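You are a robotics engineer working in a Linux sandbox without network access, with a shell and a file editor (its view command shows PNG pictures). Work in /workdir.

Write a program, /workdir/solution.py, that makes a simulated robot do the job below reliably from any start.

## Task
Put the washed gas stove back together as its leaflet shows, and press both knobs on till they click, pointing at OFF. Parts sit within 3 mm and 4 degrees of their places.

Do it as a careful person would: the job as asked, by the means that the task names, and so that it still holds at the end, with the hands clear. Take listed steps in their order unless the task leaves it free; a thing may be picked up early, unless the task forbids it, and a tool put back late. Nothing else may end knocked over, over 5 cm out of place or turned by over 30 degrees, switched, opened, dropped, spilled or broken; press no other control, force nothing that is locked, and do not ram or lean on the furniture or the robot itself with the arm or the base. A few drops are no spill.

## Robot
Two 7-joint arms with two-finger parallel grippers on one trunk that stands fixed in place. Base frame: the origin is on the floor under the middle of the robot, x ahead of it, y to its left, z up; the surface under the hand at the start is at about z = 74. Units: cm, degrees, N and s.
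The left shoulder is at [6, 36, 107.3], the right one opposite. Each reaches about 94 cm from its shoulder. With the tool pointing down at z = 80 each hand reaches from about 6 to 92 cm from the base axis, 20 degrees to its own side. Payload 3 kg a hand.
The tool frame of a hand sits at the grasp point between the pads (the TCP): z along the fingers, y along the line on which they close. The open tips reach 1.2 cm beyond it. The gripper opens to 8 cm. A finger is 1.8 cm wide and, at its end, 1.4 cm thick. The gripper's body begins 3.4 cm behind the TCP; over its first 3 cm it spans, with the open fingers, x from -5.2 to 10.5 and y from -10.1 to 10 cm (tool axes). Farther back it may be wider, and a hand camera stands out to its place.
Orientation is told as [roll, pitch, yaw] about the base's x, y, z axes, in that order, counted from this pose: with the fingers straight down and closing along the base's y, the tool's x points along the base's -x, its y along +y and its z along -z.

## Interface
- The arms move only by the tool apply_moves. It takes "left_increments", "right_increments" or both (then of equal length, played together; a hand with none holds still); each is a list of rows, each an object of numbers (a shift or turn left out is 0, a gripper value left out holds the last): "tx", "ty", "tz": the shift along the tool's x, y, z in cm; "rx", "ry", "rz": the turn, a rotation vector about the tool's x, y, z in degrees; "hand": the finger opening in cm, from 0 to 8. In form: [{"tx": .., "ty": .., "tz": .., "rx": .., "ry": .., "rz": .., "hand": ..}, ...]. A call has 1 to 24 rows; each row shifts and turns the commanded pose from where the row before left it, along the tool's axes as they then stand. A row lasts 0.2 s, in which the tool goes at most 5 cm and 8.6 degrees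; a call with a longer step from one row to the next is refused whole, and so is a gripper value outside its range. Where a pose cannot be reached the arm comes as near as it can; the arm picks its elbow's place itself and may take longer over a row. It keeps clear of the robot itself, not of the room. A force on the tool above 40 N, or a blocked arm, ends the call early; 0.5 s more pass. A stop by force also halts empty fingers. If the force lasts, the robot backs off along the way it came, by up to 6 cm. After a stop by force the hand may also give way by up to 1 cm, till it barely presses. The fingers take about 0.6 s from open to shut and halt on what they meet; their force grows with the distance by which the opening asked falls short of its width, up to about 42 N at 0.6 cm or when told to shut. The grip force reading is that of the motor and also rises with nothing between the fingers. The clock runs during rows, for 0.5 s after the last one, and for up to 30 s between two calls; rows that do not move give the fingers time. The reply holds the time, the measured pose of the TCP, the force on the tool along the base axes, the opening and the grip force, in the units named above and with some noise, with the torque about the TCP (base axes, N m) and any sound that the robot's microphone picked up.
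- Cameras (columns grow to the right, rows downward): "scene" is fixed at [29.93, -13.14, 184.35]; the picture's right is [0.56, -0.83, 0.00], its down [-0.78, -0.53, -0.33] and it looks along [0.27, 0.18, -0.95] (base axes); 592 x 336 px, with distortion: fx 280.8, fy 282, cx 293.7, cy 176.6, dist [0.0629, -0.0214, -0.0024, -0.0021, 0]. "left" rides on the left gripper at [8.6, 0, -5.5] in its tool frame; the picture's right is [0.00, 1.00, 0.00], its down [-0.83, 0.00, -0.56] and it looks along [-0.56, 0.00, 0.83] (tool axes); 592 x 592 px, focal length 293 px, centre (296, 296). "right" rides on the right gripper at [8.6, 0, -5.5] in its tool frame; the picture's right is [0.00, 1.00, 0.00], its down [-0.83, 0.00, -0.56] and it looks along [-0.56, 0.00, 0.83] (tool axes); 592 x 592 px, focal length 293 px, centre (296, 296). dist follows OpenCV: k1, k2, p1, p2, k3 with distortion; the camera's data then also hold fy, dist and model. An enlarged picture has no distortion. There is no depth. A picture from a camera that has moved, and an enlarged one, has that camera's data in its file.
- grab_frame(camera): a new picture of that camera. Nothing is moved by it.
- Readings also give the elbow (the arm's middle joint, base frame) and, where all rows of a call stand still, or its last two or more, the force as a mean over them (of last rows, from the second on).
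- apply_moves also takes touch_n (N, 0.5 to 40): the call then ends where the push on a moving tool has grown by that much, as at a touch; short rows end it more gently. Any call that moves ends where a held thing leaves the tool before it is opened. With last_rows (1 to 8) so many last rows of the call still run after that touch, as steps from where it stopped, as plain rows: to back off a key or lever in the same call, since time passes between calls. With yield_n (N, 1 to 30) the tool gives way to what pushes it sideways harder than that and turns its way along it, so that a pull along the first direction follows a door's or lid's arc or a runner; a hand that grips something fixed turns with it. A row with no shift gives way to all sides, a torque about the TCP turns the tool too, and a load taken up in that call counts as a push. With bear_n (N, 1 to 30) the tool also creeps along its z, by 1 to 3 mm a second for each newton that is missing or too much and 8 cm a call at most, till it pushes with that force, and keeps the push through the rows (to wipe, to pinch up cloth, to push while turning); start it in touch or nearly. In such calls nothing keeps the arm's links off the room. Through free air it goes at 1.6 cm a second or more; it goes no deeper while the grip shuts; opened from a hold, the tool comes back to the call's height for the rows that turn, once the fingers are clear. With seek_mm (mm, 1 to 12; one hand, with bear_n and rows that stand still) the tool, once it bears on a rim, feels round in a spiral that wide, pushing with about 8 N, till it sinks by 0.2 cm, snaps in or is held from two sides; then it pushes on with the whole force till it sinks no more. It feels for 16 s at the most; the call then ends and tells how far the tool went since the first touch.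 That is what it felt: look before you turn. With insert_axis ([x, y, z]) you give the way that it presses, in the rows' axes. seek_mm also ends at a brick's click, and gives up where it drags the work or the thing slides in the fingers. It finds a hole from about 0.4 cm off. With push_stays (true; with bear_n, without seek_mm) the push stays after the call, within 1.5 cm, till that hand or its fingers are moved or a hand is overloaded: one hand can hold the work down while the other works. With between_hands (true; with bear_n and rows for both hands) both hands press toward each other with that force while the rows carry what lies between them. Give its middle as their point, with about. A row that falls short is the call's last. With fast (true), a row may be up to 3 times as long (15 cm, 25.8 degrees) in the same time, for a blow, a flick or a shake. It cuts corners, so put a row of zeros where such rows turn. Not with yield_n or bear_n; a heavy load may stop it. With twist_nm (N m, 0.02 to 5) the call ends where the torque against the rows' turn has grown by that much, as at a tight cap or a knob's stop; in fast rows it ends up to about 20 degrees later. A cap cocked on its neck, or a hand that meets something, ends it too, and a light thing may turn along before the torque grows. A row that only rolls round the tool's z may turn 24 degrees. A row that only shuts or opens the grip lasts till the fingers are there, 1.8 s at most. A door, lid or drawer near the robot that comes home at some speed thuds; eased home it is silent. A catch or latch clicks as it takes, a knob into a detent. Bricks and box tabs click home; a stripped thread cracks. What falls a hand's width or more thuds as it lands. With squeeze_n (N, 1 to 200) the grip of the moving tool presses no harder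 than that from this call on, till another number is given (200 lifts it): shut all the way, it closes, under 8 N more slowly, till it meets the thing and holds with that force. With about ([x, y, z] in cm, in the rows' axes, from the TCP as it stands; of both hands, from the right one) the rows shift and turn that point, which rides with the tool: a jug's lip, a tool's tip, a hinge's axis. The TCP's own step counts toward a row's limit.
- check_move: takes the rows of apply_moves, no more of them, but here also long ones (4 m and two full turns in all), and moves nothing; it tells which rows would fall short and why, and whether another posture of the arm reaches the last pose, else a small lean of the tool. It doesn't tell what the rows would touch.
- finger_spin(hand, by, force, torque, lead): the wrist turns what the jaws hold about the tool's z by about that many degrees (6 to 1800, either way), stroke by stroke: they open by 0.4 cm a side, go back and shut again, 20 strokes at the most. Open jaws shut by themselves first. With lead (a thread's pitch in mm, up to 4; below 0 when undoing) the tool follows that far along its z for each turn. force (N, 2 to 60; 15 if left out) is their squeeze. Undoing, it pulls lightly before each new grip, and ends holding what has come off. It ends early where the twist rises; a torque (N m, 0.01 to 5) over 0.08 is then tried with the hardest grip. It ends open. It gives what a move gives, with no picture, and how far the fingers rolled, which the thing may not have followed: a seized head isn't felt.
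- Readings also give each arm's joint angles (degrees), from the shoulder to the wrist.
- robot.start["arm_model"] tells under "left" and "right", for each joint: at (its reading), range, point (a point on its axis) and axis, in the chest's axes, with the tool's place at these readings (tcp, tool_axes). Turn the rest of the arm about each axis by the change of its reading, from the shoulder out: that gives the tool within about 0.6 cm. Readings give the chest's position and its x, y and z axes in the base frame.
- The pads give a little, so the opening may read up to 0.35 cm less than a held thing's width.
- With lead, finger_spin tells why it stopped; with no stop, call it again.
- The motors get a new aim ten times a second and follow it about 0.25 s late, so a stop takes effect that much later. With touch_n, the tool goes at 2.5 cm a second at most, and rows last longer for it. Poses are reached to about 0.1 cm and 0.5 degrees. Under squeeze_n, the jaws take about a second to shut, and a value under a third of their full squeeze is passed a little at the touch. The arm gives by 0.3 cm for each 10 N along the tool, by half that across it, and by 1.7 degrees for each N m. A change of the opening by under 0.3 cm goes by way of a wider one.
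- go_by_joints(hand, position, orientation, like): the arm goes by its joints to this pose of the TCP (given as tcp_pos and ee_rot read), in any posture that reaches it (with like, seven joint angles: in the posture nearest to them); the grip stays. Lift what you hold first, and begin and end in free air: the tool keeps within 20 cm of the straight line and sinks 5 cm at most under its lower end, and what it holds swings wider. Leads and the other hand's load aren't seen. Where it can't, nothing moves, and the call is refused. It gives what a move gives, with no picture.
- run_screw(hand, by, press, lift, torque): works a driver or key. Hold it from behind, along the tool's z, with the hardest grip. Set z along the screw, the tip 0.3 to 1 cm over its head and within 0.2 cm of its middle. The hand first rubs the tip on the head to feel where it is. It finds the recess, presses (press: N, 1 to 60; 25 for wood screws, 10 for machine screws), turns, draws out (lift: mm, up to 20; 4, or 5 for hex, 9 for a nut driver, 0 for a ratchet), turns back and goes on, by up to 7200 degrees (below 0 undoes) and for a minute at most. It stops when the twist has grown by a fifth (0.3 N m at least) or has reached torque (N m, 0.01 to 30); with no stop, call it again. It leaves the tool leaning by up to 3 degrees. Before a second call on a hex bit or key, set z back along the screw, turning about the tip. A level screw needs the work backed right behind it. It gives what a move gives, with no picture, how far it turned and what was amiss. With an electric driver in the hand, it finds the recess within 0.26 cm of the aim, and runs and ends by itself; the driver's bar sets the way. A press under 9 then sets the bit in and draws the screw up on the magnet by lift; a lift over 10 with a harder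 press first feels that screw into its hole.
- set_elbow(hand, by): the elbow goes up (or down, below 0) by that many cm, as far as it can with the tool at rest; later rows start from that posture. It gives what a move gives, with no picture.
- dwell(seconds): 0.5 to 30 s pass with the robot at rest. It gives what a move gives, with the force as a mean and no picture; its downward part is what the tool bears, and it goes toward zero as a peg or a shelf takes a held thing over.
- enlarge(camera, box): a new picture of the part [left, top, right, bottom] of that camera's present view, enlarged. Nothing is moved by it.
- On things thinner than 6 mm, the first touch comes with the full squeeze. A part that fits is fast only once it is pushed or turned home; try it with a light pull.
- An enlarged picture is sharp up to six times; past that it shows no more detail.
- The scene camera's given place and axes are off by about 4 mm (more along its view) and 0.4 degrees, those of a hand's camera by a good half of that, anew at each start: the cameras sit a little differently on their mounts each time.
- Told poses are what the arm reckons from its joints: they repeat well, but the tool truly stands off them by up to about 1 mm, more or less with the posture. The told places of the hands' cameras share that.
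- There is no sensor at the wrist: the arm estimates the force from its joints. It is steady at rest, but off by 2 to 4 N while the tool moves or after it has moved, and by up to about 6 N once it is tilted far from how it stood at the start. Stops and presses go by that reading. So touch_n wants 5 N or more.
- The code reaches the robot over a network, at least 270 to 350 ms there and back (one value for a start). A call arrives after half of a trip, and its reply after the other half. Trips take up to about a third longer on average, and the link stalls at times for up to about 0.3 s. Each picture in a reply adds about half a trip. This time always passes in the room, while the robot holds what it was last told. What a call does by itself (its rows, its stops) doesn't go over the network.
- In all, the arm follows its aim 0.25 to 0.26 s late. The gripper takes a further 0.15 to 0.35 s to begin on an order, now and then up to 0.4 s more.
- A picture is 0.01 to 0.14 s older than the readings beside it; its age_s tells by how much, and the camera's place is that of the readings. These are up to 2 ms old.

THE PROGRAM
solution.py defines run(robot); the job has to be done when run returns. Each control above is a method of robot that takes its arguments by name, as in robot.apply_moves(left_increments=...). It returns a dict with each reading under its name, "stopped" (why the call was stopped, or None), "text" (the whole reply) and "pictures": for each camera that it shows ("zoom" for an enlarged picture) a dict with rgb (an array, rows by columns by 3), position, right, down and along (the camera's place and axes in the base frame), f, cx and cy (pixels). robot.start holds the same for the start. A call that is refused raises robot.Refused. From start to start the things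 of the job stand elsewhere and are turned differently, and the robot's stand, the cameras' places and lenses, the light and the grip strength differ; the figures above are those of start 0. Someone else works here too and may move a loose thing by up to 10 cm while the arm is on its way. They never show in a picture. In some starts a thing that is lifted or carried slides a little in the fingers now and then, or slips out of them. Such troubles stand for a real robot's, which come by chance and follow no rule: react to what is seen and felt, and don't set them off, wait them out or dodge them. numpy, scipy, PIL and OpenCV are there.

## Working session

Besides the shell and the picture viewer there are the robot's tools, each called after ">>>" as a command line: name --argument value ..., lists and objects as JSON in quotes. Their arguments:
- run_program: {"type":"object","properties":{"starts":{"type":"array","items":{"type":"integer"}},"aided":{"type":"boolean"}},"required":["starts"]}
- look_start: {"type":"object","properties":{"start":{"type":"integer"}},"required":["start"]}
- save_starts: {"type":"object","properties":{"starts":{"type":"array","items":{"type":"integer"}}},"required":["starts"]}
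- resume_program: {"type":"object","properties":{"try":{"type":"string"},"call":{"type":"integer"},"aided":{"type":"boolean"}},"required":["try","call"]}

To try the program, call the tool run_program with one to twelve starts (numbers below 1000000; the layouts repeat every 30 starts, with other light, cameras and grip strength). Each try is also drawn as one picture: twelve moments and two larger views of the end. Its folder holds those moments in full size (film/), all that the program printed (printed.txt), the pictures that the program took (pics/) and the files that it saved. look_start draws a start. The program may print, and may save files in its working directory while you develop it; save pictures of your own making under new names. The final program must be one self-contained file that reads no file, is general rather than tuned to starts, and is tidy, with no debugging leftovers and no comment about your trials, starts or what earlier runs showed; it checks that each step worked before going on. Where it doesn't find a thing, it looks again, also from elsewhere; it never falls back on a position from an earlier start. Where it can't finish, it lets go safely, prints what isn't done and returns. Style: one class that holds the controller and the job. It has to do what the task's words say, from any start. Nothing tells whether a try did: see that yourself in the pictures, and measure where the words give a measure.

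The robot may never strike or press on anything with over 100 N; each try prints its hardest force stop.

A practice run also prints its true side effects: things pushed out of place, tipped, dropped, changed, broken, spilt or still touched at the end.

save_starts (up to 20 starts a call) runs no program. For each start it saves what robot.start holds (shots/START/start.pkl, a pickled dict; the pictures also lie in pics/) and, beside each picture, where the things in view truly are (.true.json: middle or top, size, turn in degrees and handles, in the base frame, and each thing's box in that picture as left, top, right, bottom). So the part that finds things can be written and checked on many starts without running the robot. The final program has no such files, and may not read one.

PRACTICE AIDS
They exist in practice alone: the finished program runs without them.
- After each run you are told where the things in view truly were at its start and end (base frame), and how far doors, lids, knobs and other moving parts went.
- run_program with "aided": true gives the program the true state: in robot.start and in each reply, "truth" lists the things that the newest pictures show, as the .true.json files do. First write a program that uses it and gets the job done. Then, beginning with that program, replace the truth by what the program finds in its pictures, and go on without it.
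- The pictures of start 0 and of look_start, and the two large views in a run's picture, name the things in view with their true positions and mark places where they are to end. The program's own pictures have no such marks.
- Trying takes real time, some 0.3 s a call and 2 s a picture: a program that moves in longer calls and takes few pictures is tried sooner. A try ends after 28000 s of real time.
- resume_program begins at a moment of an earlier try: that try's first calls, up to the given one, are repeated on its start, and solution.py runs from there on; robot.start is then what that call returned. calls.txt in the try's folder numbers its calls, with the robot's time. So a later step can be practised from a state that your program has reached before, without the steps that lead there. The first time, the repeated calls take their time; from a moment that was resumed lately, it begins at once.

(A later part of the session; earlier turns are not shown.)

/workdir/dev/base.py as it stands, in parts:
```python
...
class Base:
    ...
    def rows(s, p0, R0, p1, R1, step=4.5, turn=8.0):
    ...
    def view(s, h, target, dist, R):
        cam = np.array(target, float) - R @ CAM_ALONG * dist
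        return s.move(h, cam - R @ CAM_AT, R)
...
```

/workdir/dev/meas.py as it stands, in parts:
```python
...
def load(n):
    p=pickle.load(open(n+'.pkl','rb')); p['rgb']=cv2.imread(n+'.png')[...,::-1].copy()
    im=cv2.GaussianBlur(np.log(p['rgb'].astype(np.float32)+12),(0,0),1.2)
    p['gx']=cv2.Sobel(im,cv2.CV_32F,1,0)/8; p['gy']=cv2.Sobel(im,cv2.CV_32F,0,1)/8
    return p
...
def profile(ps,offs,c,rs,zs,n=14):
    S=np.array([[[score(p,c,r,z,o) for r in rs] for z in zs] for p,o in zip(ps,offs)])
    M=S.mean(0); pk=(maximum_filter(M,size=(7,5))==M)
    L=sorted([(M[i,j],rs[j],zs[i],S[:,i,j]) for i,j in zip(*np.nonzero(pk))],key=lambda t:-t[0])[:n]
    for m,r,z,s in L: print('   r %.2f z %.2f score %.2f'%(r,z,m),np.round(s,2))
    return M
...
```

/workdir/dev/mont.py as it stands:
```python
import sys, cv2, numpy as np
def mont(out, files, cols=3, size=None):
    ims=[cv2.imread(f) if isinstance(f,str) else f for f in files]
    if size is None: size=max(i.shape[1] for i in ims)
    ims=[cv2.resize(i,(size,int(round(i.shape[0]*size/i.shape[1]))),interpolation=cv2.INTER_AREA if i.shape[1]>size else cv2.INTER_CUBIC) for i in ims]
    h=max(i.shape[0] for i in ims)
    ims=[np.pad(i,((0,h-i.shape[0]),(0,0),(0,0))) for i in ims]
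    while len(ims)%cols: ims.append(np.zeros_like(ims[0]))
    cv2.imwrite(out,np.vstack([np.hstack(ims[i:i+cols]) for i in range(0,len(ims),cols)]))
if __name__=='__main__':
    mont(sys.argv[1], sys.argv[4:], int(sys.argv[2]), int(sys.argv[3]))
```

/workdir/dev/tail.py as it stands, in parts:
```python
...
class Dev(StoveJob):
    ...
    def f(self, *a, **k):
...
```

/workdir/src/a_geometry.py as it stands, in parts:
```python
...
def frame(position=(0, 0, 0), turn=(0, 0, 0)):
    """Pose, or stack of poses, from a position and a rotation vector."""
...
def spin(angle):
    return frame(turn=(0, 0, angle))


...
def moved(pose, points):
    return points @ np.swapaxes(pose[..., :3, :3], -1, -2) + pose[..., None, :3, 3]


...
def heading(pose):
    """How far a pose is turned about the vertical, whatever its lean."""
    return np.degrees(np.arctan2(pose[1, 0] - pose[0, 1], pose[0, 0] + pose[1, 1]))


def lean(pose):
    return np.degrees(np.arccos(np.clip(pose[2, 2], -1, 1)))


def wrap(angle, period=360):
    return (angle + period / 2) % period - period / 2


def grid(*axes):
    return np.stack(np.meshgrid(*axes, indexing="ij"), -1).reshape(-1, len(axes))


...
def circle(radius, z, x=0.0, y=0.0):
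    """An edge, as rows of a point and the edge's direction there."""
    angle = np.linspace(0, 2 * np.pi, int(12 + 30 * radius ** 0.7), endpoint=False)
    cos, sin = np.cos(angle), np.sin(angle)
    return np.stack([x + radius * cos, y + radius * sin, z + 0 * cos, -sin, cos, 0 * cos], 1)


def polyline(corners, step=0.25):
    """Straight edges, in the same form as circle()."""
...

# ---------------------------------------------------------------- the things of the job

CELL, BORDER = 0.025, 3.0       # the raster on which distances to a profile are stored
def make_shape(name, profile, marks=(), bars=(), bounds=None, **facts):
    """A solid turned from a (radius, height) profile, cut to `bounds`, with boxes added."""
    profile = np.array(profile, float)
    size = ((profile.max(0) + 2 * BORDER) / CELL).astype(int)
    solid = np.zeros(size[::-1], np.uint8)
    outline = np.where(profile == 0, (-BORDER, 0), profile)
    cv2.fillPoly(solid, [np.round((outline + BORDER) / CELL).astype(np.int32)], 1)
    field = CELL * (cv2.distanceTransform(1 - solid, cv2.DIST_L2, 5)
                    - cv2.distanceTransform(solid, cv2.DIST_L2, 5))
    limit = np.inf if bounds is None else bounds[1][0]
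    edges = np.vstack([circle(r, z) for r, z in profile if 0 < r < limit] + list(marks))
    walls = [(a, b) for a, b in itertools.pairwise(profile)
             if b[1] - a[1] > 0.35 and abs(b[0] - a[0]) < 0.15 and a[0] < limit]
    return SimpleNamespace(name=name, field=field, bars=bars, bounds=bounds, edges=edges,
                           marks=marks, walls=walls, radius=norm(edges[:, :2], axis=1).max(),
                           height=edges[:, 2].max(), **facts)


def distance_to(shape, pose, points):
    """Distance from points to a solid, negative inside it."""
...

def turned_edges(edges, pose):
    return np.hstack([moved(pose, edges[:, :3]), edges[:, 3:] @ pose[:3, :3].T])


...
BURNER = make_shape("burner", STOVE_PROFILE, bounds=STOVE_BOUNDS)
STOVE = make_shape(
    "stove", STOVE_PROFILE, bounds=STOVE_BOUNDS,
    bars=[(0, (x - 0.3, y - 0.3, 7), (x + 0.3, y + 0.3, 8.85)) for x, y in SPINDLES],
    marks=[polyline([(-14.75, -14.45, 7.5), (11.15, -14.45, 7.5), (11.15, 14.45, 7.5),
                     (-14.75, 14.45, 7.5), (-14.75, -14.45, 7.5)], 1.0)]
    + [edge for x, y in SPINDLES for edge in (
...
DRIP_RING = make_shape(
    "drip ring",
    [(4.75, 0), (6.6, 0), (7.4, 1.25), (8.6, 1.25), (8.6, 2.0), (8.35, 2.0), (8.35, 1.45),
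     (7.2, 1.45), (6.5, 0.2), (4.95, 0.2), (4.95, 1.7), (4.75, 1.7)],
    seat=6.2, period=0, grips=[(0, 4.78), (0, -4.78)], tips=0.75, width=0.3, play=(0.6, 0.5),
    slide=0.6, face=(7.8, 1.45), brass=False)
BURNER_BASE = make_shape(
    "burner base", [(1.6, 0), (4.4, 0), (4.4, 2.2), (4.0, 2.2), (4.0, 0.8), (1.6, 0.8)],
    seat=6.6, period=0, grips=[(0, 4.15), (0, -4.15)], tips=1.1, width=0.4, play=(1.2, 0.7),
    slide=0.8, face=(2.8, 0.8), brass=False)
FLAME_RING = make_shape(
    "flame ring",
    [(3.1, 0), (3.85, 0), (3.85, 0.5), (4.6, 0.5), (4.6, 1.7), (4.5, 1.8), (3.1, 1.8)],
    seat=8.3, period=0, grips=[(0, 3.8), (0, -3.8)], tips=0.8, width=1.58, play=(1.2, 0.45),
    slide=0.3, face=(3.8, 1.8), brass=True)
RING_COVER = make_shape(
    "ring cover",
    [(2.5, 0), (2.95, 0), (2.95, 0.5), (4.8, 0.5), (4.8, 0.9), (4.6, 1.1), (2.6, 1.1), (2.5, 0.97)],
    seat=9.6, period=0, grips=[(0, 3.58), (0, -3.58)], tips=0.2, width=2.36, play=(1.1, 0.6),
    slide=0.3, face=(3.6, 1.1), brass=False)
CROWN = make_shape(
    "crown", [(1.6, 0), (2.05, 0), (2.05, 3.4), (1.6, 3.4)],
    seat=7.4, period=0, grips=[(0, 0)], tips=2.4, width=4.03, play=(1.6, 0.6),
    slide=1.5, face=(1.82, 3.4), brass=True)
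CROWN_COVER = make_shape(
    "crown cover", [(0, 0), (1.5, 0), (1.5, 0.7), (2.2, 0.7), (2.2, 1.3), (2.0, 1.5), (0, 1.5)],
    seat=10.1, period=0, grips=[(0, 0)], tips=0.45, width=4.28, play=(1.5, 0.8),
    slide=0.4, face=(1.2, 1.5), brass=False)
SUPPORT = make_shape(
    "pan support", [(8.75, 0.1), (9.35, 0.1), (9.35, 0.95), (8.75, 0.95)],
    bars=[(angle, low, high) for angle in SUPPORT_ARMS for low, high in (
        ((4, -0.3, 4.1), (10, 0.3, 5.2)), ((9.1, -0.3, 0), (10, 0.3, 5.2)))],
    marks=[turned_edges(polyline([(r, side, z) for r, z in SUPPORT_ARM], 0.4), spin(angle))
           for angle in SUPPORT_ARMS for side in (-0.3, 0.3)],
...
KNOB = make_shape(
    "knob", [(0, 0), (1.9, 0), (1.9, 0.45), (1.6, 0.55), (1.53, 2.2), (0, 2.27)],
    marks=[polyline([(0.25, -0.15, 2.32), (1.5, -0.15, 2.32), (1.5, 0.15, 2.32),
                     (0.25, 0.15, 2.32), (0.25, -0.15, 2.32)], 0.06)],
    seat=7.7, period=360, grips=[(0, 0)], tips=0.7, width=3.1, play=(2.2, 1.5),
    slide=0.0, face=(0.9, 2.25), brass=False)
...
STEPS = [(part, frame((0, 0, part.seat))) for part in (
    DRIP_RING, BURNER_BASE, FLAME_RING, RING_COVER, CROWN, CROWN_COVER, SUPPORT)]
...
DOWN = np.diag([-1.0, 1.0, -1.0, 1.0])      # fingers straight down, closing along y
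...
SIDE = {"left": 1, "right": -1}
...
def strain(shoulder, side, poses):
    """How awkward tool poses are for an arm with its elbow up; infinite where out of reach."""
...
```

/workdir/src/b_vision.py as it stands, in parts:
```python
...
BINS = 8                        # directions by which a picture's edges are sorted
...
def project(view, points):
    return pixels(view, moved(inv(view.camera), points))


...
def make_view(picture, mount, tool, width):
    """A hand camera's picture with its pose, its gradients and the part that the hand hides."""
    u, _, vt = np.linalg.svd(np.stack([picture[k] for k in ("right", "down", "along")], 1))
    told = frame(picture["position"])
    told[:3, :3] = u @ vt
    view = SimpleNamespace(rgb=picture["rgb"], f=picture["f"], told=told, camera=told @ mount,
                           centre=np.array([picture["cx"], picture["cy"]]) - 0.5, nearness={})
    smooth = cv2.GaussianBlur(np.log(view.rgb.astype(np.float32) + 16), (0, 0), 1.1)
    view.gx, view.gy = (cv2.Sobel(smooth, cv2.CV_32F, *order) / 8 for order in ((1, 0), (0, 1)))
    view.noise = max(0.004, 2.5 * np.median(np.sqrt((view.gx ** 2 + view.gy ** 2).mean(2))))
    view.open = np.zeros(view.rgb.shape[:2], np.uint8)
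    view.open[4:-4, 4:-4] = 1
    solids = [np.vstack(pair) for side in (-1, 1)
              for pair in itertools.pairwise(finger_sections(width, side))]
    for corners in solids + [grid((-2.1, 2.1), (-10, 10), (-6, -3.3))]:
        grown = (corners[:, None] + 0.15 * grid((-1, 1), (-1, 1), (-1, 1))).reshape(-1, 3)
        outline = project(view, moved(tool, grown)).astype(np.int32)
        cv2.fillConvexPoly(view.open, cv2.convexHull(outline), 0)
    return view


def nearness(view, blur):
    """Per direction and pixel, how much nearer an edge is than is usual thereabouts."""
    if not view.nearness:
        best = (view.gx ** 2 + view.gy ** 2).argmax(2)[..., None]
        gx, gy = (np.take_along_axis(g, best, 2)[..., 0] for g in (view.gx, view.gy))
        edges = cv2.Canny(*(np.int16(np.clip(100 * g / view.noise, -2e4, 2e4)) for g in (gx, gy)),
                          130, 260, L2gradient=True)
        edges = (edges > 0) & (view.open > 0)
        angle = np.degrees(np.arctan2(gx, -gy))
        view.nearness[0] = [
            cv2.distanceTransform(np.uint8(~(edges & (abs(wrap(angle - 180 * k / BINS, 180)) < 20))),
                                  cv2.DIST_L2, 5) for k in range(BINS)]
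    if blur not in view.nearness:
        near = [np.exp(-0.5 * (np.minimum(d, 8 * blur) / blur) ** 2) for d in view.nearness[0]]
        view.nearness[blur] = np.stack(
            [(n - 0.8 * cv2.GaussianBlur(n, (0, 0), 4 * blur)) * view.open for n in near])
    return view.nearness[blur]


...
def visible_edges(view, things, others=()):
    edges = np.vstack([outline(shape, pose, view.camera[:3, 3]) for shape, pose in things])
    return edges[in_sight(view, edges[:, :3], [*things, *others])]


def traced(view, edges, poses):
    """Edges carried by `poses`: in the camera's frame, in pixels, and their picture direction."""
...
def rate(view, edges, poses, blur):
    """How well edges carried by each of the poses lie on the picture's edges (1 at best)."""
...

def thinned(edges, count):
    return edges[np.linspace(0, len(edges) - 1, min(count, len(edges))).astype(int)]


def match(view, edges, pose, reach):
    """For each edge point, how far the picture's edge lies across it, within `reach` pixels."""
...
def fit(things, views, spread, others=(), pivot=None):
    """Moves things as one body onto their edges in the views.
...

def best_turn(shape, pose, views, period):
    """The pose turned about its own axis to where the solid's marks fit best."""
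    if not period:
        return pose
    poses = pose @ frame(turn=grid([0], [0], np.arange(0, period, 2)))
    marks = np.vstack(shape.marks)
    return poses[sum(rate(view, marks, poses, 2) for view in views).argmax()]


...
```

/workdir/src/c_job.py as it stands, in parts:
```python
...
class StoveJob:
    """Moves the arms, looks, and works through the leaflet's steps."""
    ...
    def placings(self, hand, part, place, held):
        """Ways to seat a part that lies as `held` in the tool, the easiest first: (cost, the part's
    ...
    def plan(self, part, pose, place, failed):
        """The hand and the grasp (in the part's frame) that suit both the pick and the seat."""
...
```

View /workdir/start0/pics/000_scene.png

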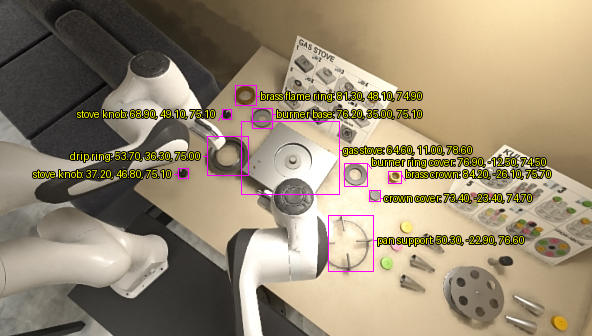

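```bash
cd /workdir && cat > dev/load.py <<'EOF'
import sys, pickle, json, time, glob
exec(open('/workdir/src/a_geometry.py').read()+open('/workdir/src/b_vision.py').read()+open('/workdir/src/c_job.py').read())
sys.path.insert(0,'/workdir/dev')
from mont import mont
NAMES={'drip ring':DRIP_RING,'burner base':BURNER_BASE,'brass flame ring':FLAME_RING,'burner ring cover':RING_COVER,'brass crown':CROWN,'crown cover':CROWN_COVER,'pan support':SUPPORT,'stove knob':KNOB,'gas stove':STOVE}
BYNAME={s.name:s for s in list(NAMES.values())+[BURNER]}
def F(T): return '(%.2f %.2f %.2f h%.1f l%.1f)' % (*T[:3, 3], heading(T), lean(T))
def true_pose(t):
    s=NAMES[t['name']]; c=t['centre']
    if s is STOVE: return frame((c[0]+.72,c[1],74))
    return frame((c[0],c[1],t['foot_top_z'][0]),(0,0,t['yaw']+90))
def overlay(view,things,others=(),im=None,col=(0,255,0)):
    if im is None:
        im=view.rgb[...,::-1].copy(); im[view.open==0]//=2
    e=visible_edges(view,things,others)
    if len(e):
        for u,v in project(view,e[:,:3]): cv2.circle(im,(int(u*8),int(v*8)),4,col,-1,cv2.LINE_AA,3)
    return im
def pics_of(run):
    return sorted(f for f in glob.glob(run+'/pics/*.png'))
def load_view(run,i):
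    d=pickle.load(open(f'{run}/v{i:03d}.pkl','rb'))
    if 'jpg' in d: rgb=cv2.imdecode(d['jpg'],1)[...,::-1].copy()
    else:
        fs=[f for f in pics_of(run) if not f.split('/')[-1].startswith('000_')]
        rgb=cv2.imread(fs[i])[...,::-1].copy()
    v=make_view(dict(d['picture'],rgb=rgb),d['mount'],d['tool'],d['width']); v.d=d; v.id=i
    return v
def mock_job(start):
    j=StoveJob(SimpleNamespace(start=pickle.load(open(f'/workdir/shots/{start}/start.pkl','rb'))))
    return j
EOF
cat > dev/p1.py <<'EOF'
exec(open('/workdir/dev/load.py').read())
for i in map(int,sys.argv[1:]):
    j=mock_job(i)
    T=json.load(open(f'shots/{i}/pics/000_scene.true.json'))['things']
    st=[true_pose(t) for t in T if t['name']=='gas stove'][0]
    j.stove={h:st for h in SIDE}
    out=[];used=[]
    for part,place in STEPS:
        c=[true_pose(t) for k,t in enumerate(T) if NAMES.get(t['name']) is part]
        if part is KNOB: c=c[len(used):]; used.append(1)
        if c:
            pose=c[0]
            hand,grasp=j.plan(part,pose,place,[])
            d=min(norm((pose[:3,3]-j.shoulder[h])[:2]) for h in SIDE)
            if hand is None: out.append('%s NONE d%.0f (%.0f %.0f)'%(part.name[:7],d,*pose[:2,3]))
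            else:
                pl=j.placings(hand,part,place,inv(grasp))[0]
                out.append('%s %s d%.0f t%.0f %.1f/%.1f'%(part.name[:7],hand[0],d,lean(grasp@DOWN),j.strain(hand,pose@grasp),pl[0]))
        else: out.append(part.name[:7]+' ?')
        j.placed.append((part,place))
    print(i,st[:2,3].round(),' | '.join(out),flush=True)
EOF
ls runs/006_start0/pics | head -20; ls runs/006_start0/pics | wc -l; python3 dev/p1.py $(seq 0 19); tail -15 runs/006_start0/calls.txt | cut -c1-250
```

```text
000_left.json
000_left.png
000_right.json
000_right.png
000_scene.json
000_scene.png
004_left.json
004_left.png
006_left.json
006_left.png
010_right.json
010_right.png
013_right.json
013_right.png
016_right.json
016_right.png
018_zoom.json
018_zoom.png
023_zoom.json
023_zoom.png
94
0 [65. 11.] drip ri l d48 t0 0.0/0.0 | burner  l d70 t0 0.0/0.3 | flame r l d76 t0 0.0/0.0 | ring co r d75 t0 0.0/0.0 | crown r d79 t8 0.0/1.0 | crown c r d69 t0 0.0/0.2 | pan sup l d46 t0 0.0/0.0 | knob l d33 t16 0.0/0.0 | knob l d64 t0 0.0/0.0
1 [65. -4.] drip ri l d52 t0 0.0/0.0 | burner  l d75 t0 0.0/0.3 | flame r l d75 t0 0.0/0.0 | ring co r d82 t8 0.3/0.0 | crown r d68 t0 0.0/1.0 | crown c r d74 t0 0.0/0.2 | pan sup r d47 t0 0.0/0.0 | knob r d38 t0 0.0/0.0 | knob r d32 t0 0.0/0.1
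2 [65. -4.] drip ri l d56 t0 0.0/0.0 | burner  l d75 t0 0.0/0.3 | flame r l d87 t24 1.3/0.0 | ring co r d70 t0 0.0/0.0 | crown r d71 t0 0.0/1.0 | crown c r d62 t0 0.0/0.2 | pan sup r d46 t0 0.0/0.0 | knob l d41 t8 0.0/0.0 | knob l d55 t0 0.0/0.0
3 [65. -4.] drip ri l d51 t0 0.0/0.0 | burner  l d75 t0 0.0/0.3 | flame r l d71 t0 0.0/0.0 | ring co r d88 t32 1.0/0.0 | crown r d64 t0 0.0/1.0 | crown c r d73 t0 0.0/0.2 | pan sup r d42 t0 0.0/0.0 | knob l d39 t8 0.0/0.0 | knob l d55 t0 0.0/0.0
4 [70. -4.] drip ri l d51 t0 0.0/0.0 | burner  l d70 t0 0.0/0.3 | flame r l d75 t0 0.0/0.0 | ring co r d81 t0 0.1/0.0 | crown r d67 t0 0.0/1.0 | crown c r d78 t8 0.0/0.2 | pan sup r d55 t0 0.0/0.0 | knob l d44 t8 0.0/0.0 | knob l d50 t0 0.0/0.0
5 [65.  1.] drip ri r d34 t0 0.0/0.0 | burner  l d56 t0 0.0/0.3 | flame r l d72 t0 0.0/0.0 | ring co r d85 t24 0.3/0.0 | crown r d77 t0 0.0/1.0 | crown c r d66 t16 0.0/0.2 | pan sup r d43 t0 0.0/0.0 | knob l d46 t0 0.0/0.0 | knob l d54 t0 0.0/0.0
6 [65.  6.] drip ri l d52 t0 0.0/0.0 | burner  l d69 t0 0.0/0.3 | flame r l d88 t32 1.1/0.0 | ring co r d74 t0 0.0/0.0 | crown r d80 t8 0.1/1.0 | crown c r d65 t0 0.0/0.2 | pan sup l d49 t0 0.0/0.0 | knob r d28 t0 0.0/0.0 | knob l d63 t0 0.0/0.0
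116 317.4 s apply_moves
117 319.0 s apply_moves
118 321.1 s apply_moves
119 325.3 s apply_moves
120 326.9 s apply_moves
121 328.9 s apply_moves
122 332.9 s apply_moves
123 333.2 s enlarge
124 335.7 s apply_moves
125 336.0 s enlarge
126 340.8 s apply_moves
127 341.1 s grab_frame
128 343.4 s apply_moves
129 343.8 s grab_frame
130 352.5 s apply_movesTraceback (most recent call last):
  File "/workdir/dev/p1.py", line 5, in <module>
    st=[true_pose(t) for t in T if t['name']=='gas stove'][0]
       ~~~~~~~~~~~~~~~~~~~~~~~~~~~~~~~~~~~~~~~~~~~~~~~~~~~^^^
IndexError: list index out of range
```

```bash
cd /workdir && cat >> dev/load.py <<'EOF'
def truth_of(i):
    T=[]
    for c in ('scene','left','right'):
        for t in json.load(open(f'/workdir/shots/{i}/pics/000_{c}.true.json'))['things']:
            if not any(u['name']==t['name'] and norm(np.subtract(u['centre'],t['centre']))<0.5 for u in T): T.append(t)
    return T
EOF
sed -i "s|T=json.load(open(f'shots/{i}/pics/000_scene.true.json'))\['things'\]|T=truth_of(i)|" dev/p1.py && python3 dev/p1.py $(seq 7 19); python3 - <<'EOF'
import json
print(json.dumps(json.load(open('/workdir/shots/0/pics/000_scene.true.json'))['things'][:3],indent=0)[:1500])
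EOF
```

```text
[
{
"name": "drip ring",
"centre": [
53.7,
36.3,
75.0
],
"size": [
17.2,
17.2,
2.0
],
"yaw": -89.0,
"tilt": 0,
"foot_top_z": [
74.0,
76.0
],
"box": [
207,
136,
248,
175
]
},
{
"name": "burner base",
"centre": [
76.2,
35.0,
75.1
],
"size": [
8.8,
8.8,
2.2
],
"yaw": 101.0,
"tilt": 0,
"foot_top_z": [
74.0,
76.2
],
"box": [
252,
108,
272,
128
]
},
{
"name": "brass flame ring",
"centre": [
81.3,
48.1,
74.9
],
"size": [
9.2,
9.2,
1.8
],
"yaw": 97.0,
"tilt": 0,
"foot_top_z": [
74.0,
75.8
],
"box": [
235,
85,
256,
105
]
}
]Traceback (most recent call last):
  File "/workdir/dev/p1.py", line 5, in <module>
    st=[true_pose(t) for t in T if t['name']=='gas stove'][0]
       ~~~~~~~~~~~~~~~~~~~~~~~~~~~~~~~~~~~~~~~~~~~~~~~~~~~^^^
IndexError: list index out of range
```

```bash
cd /workdir && sed -i "s|if t\['name'\]=='gas stove'\]\[0\]|if t['name']=='gas stove']; st=st[0] if st else frame((75.3,11,74))|" dev/p1.py && python3 dev/p1.py $(seq 7 19); python3 dev/mont.py dev/o.png 2 700 shots/7/pics/000_scene.png shots/11/pics/000_scene.png shots/3/pics/000_scene.png shots/17/pics/000_scene.png
```

```text
7 [75. 11.] drip ri l d59 t0 0.0/0.0 | burner  l d79 t0 0.0/0.3 | flame r l d89 t32 1.6/0.0 | ring co r d85 t24 0.2/0.0 | crown r d72 t16 0.0/1.3 | crown c r d80 t16 0.0/0.5 | pan sup l d55 t0 0.0/0.0 | knob l d63 t0 0.0/0.0 | knob l d77 t0 0.1/0.0
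8 [75.  1.] drip ri l d59 t0 0.0/0.0 | burner  l d79 t0 0.0/0.3 | flame r l d82 t8 0.1/0.0 | ring co r d74 t0 0.0/0.0 | crown r d75 t8 0.0/1.0 | crown c r d82 t16 0.2/0.2 | pan sup r d49 t0 0.0/0.0 | knob l d55 t0 0.0/0.0 | knob l d68 t0 0.0/0.0
9 [65. -4.] drip ri l d51 t0 0.0/0.0 | burner  l d75 t0 0.0/0.3 | flame r l d78 t0 0.0/0.0 | ring co r d72 t0 0.0/0.0 | crown r d81 t16 0.0/1.0 | crown c r d64 t0 0.0/0.2 | pan sup r d44 t0 0.0/0.0 | knob l d49 t0 0.0/0.0 | knob l d65 t0 0.0/0.1
10 [70.  1.] drip ri l d58 t0 0.0/0.0 | burner  l d77 t0 0.0/0.3 | flame r l d83 t8 0.4/0.0 | ring co r d73 t0 0.0/0.0 | crown r d65 t0 0.0/1.0 | crown c r d76 t0 0.0/0.2 | pan sup r d50 t0 0.0/0.0 | knob r d45 t0 0.0/0.0 | knob l d58 t0 0.1/0.0
11 [65.  6.] drip ri r d39 t0 0.0/0.0 | burner  l d62 t0 0.0/0.3 | flame r l d86 t24 0.7/0.0 | ring co r d83 t16 0.2/0.0 | crown r d76 t0 0.0/1.0 | crown c r d71 t0 0.0/0.2 | pan sup r d48 t0 0.0/0.0 | knob l d55 t0 0.0/0.0 | knob l d68 t0 0.0/0.0
12 [65. -4.] drip ri l d52 t0 0.0/0.0 | burner  l d72 t0 0.0/0.3 | flame r l d85 t16 0.6/0.0 | ring co r d66 t0 0.0/0.0 | crown r d76 t0 0.0/1.0 | crown c r d66 t0 0.0/0.2 | pan sup r d48 t0 0.0/0.0 | knob r d34 t8 0.0/0.0 | knob l d51 t0 0.0/0.0
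13 [65.  1.] drip ri l d51 t0 0.0/0.0 | burner  l d69 t0 0.0/0.3 | flame r l d84 t16 0.3/0.0 | ring co r d61 t0 0.0/0.0 | crown r d75 t0 0.0/1.0 | crown c r d64 t0 0.0/0.2 | pan sup l d37 t0 0.0/0.0 | knob r d28 t0 0.0/0.0 | knob r d33 t8 0.4/0.0
14 [65.  1.] drip ri l d55 t0 0.0/0.0 | burner  l d74 t0 0.0/0.3 | flame r l d75 t0 0.0/0.0 | ring co r d71 t0 0.0/0.0 | crown r d67 t0 0.0/1.0 | crown c r d56 t0 0.0/0.2 | pan sup l d34 t0 0.0/0.0 | knob r d41 t0 0.0/0.0 | knob l d65 t0 0.0/0.0
15 [70. -9.] drip ri r d50 t0 0.0/0.0 | burner  l d69 t0 0.0/0.3 | flame r l d85 t24 0.2/0.0 | ring co r d72 t0 0.0/0.0 | crown r d76 t0 0.0/1.0 | crown c r d51 t0 0.0/0.2 | pan sup r d52 t0 0.0/0.0 | knob l d58 t0 0.0/0.0 | knob l d67 t0 0.0/0.0
16 [65. -4.] drip ri r d46 t0 0.0/0.0 | burner  l d74 t0 0.0/0.3 | flame r l d77 t0 0.0/0.0 | ring co r d66 t0 0.0/0.0 | crown r d76 t0 0.0/1.0 | crown c r d64 t0 0.0/0.2 | pan sup r d42 t0 0.0/0.0 | knob l d39 t8 0.0/0.0 | knob l d62 t0 0.0/0.0
17 [65. -4.] drip ri l d54 t0 0.0/0.0 | burner  l d71 t0 0.0/0.3 | flame r l d87 t24 0.9/0.0 | ring co r d72 t0 0.0/0.0 | crown r d69 t0 0.0/1.0 | crown c r d82 t16 0.2/0.2 | pan sup r d50 t0 0.0/0.0 | knob r d42 t0 0.0/0.0 | knob l d50 t0 0.0/0.0
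18 [70. -4.] drip ri l d54 t0 0.0/0.0 | burner  l d78 t0 0.0/0.3 | flame r l d75 t0 0.0/0.0 | ring co r d67 t0 0.0/0.0 | crown r d80 t8 0.1/1.0 | crown c r d68 t0 0.0/0.2 | pan sup r d44 t0 0.0/0.0 | knob l d38 t8 0.0/0.0 | knob l d63 t0 0.0/0.0
19 [70.  1.] drip ri l d58 t0 0.0/0.0 | burner  l d77 t0 0.0/0.3 | flame r l d78 t0 0.0/0.0 | ring co r d76 t0 0.0/0.0 | crown r d83 t16 0.5/1.0 | crown c r d70 t0 0.0/0.2 | pan sup r d52 t0 0.0/0.0 | knob r d37 t0 0.0/0.0 | knob l d67 t0 0.0/0.0
```

View /workdir/dev/o.png

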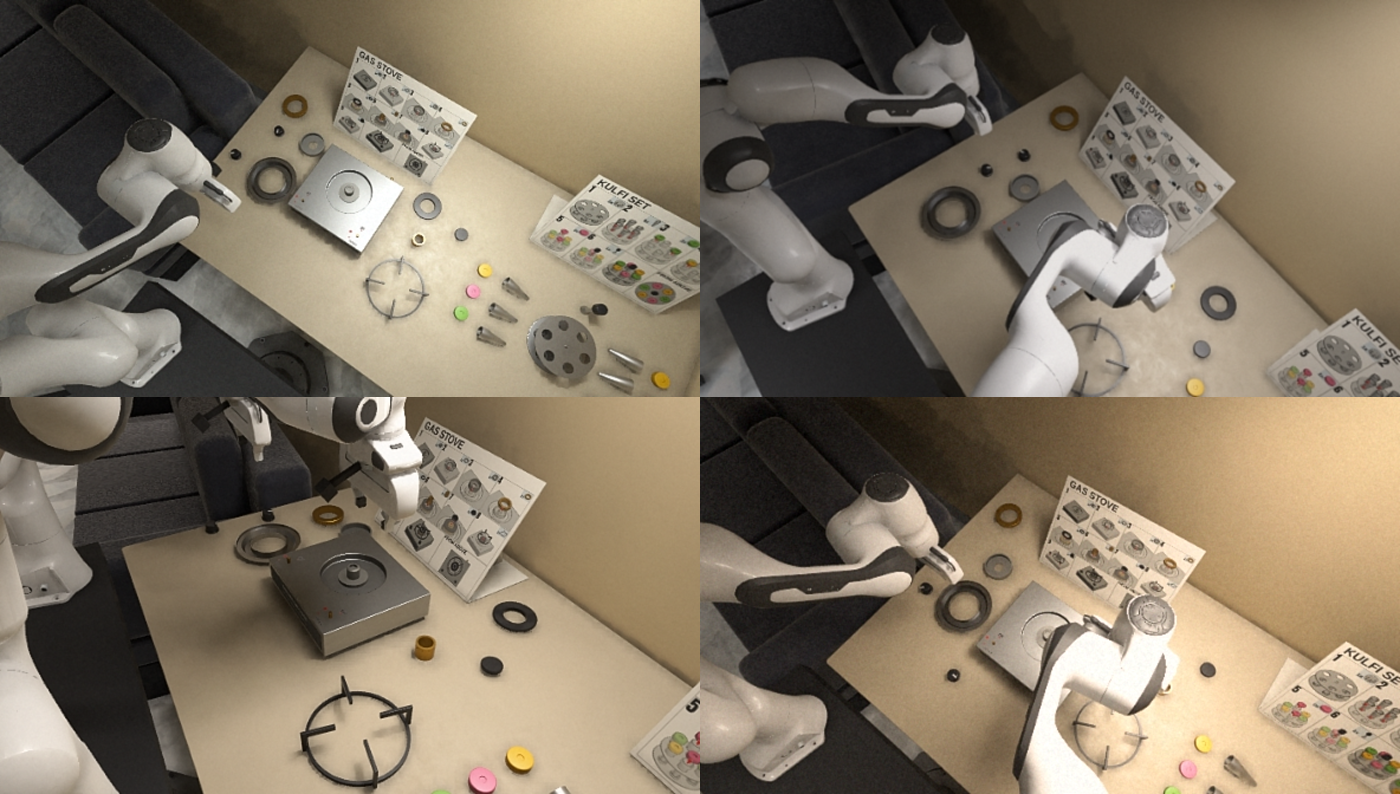

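```bash
cd /workdir && python3 - <<'EOF'
import re
p='src/a_geometry.py'; s=open(p).read()
s=s.replace('''    return SimpleNamespace(name=name, field=field, bars=bars, bounds=bounds, edges=edges,
                           marks=marks, walls=walls, radius=norm(edges[:, :2], axis=1).max(),
                           height=edges[:, 2].max(), **facts)
''','''    section = polyline([(r, 0, z) for r, z in [*profile, profile[0]]], 1.0)
    skin = np.vstack([edges] + [circle(r, z) for r, _, z, *_ in section if 0 < r < limit])
    return SimpleNamespace(name=name, field=field, bars=bars, bounds=bounds, edges=edges,
                           marks=marks, walls=walls, radius=norm(edges[:, :2], axis=1).max(),
                           height=edges[:, 2].max(), skin=thinned(skin, 300)[:, :3], **facts)
''')
s=s.replace('''# ---------------------------------------------------------------- the things of the job
''','''def thinned(rows, count):
    return rows[np.linspace(0, len(rows) - 1, min(count, len(rows))).astype(int)]


# ---------------------------------------------------------------- the things of the job
''')
s=s.replace('''def turned_edges(edges, pose):''','''def clearance(points, solids, floor):
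    """Distance from points to the nearest of the solids and the level on which they stand."""
    gap = points[..., 2] - floor
    for shape, pose in solids:
        near = points[..., 2] < pose[2, 3] + shape.height + 2
        gap[~near] = np.minimum(gap[~near], 2)
        gap[near] = np.minimum(gap[near], distance_to(shape, pose, points[near]))
    return gap


def surface_heights(places, solids, floor):
    """The height of the highest surface at each (x, y)."""
    points = np.c_[places, np.full(len(places), floor + 14)]
    falling = np.ones(len(points), bool)
    while falling.any():
        gap = clearance(points[falling], solids, floor)
        points[falling, 2] -= np.clip(gap, 0.1, 1) * (gap > 0.02)
        falling[falling] = gap > 0.02
    return points[:, 2]


def turned_edges(edges, pose):''')
open(p,'w').write(s)

p='src/b_vision.py'; s=open(p).read()
s=s.replace('''def thinned(edges, count):
    return edges[np.linspace(0, len(edges) - 1, min(count, len(edges))).astype(int)]


''','')
s=s.replace('''                           centre=np.array([picture["cx"], picture["cy"]]) - 0.5, nearness={})''',
'''                           centre=np.array([picture["cx"], picture["cy"]]) - 0.5, nearness={},
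                           known=np.zeros((0, 6)))''')
s=s.replace('''        angle = np.degrees(np.arctan2(gx, -gy))
        view.nearness[0] = [
            cv2.distanceTransform(np.uint8(~(edges & (abs(wrap(angle - 180 * k / BINS, 180)) < 20))),
                                  cv2.DIST_L2, 5) for k in range(BINS)]
''','''        angle = np.degrees(np.arctan2(gx, -gy))
        _, known, direction = traced(view, view.known, np.eye(4))
        known_angle = np.degrees(np.arctan2(direction[:, 1], direction[:, 0]))
        view.nearness[0] = []
        for middle in np.arange(0, 180, 180 / BINS):
            chosen = np.uint8(edges & (abs(wrap(angle - middle, 180)) < 20))
            for x, y in known[abs(wrap(known_angle - middle, 180)) < 30]:
                cv2.circle(chosen, (round(x), round(y)), 2, 0, -1)
            view.nearness[0].append(cv2.distanceTransform(1 - chosen, cv2.DIST_L2, 5))
''')
s=s.replace('''def best_turn(''','''def without(view, solids):
    """A copy of the view in which the searches pass over the edges of known solids."""
    edges = visible_edges(view, solids)
    known = np.vstack([edges + np.c_[shift * edges[:, 3:], 0 * edges[:, 3:]]
                       for shift in (-0.2, 0, 0.2)])
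    return SimpleNamespace(**{**vars(view), "nearness": {}, "known": known})


def rummage(shape, views, point, solids, floor, reach=9.0):
    """The likeliest poses of a solid that has come to rest near a point, in any attitude."""
    cell = 0.2
    span = np.arange(-1, 1, cell / (reach + shape.radius + 4)) * (reach + shape.radius + 4)
    exact = surface_heights(point[:2] + grid(span, span), solids, floor).reshape(len(span), -1)
    worn = cv2.erode(exact, np.ones((4, 4)))
    offsets = np.arange(-reach, reach, 2 * cell)
    offsets = grid(offsets, offsets)
    offsets = offsets[norm(offsets, axis=1) < reach]
    cells = np.round((offsets - span[0]) / cell).astype(int) @ (len(span), 1)
    found = []
    for tip in (0, 8, 16, *range(24, 181, 13)):
        for way in np.linspace(0, 360, 1 + int(28 * np.sin(np.radians(tip))), endpoint=False):
            attitude = spin(way) @ frame(turn=(0, tip, 0)) @ frame((0, 0, -shape.height / 2))
            skin = moved(attitude, shape.skin)
            under = cells[:, None] + np.round(skin[:, :2] / cell).astype(int) @ (len(span), 1)
            high, low = ((heights.take(under) - skin[:, 2]).max(1) for heights in (exact, worn))
            places = np.vstack([np.c_[offsets, high], np.c_[offsets, low][high - low > 0.4]])
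            poses = frame(places + (*point[:2], 0)) @ attitude
            middle = frame((*point[:2], np.median(high))) @ attitude
            score = np.zeros(len(poses))
            best = np.arange(len(poses))
            for view in views:
                edges = turned_edges(visible_edges(view, [(shape, middle)]), inv(middle))
                score[best] += rate(view, thinned(edges, 80), poses[best], 3)
                best = np.argsort(-score)[:400]
            found += [(score[k] / len(views), poses[k]) for k in best[:3]]
    distinct = []
    for _, pose in sorted(found, key=lambda item: -item[0]):
        if all(norm(pose[:3, 3] - other[:3, 3]) > 0.8 or lean(inv(other) @ pose) > 15
               for other in distinct):
            distinct.append(pose)
        if len(distinct) == 12:
            break
    return distinct


def best_turn(''')
open(p,'w').write(s)
EOF
cat > dev/r1.py <<'EOF'
exec(open('/workdir/dev/load.py').read())
run='runs/006_start0'
job=pickle.load(open(run+'/job.pkl','rb'))
st=job['stove']['right']
solids=[(STOVE,st)]+[(p,st@at) for p,at in STEPS[:3]]
views=[load_view(run,i) for i in (40,41)]
t0=time.time()
vs=[without(v,solids) for v in views]
c=rummage(RING_COVER,vs,np.array([65.3,11,85]),solids,74.)
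print(time.time()-t0)
res=[]
for p in c:
    r,q=fit([(RING_COVER,p)],vs,(.3,.3,.3,4,4,0),solids)
    print(F(p),F(r),'%.2f'%q,'%.2f'%clearance(moved(r,RING_COVER.skin),solids,74.).min()); res.append((q,r))
print(time.time()-t0)
r=max(res,key=lambda x:x[0])[1]
mont('dev/o.png',[overlay(v,[(RING_COVER,r)],solids) for v in views],2)
EOF
python3 dev/r1.py
```

```text
9.760261535644531
(67.50 10.80 84.10 h0.0 l0.0) (67.48 10.83 84.13 h0.0 l0.4) 0.74 0.03
(67.65 10.80 84.69 h180.0 l16.0) (67.48 10.80 84.25 h-179.9 l2.0) 0.65 0.12
(67.50 10.80 85.20 h0.0 l180.0) (67.43 10.80 85.27 h-54.3 l177.3) 0.40 -0.12
(67.50 10.95 84.91 h-90.0 l16.0) (67.46 10.83 84.15 h-90.0 l0.5) 0.72 0.03
(67.35 10.80 84.79 h0.0 l16.0) (67.49 10.84 84.14 h0.0 l0.6) 0.73 0.03
(66.59 11.31 84.91 h-45.0 l16.0) (67.32 10.78 84.35 h-45.1 l1.1) 0.59 0.20
(70.75 12.17 84.81 h32.7 l50.0) (70.75 12.43 84.66 h31.9 l51.6) 0.18 -0.30
(69.95 13.37 84.84 h32.7 l50.0) (70.08 13.27 84.75 h32.1 l51.5) 0.14 -0.23
(71.10 8.68 85.38 h16.4 l50.0) (71.19 9.10 85.63 h16.1 l55.6) 0.16 -0.03
(66.86 10.80 86.80 h0.0 l154.0) (66.82 10.75 86.89 h7.3 l152.9) 0.23 0.05
(66.42 16.88 84.80 h49.1 l50.0) (66.26 16.78 84.56 h47.3 l54.7) 0.19 -0.57
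(67.53 10.68 85.99 h102.9 l167.0) (67.48 10.67 85.90 h68.8 l172.2) 0.30 0.15
12.416492700576782
```

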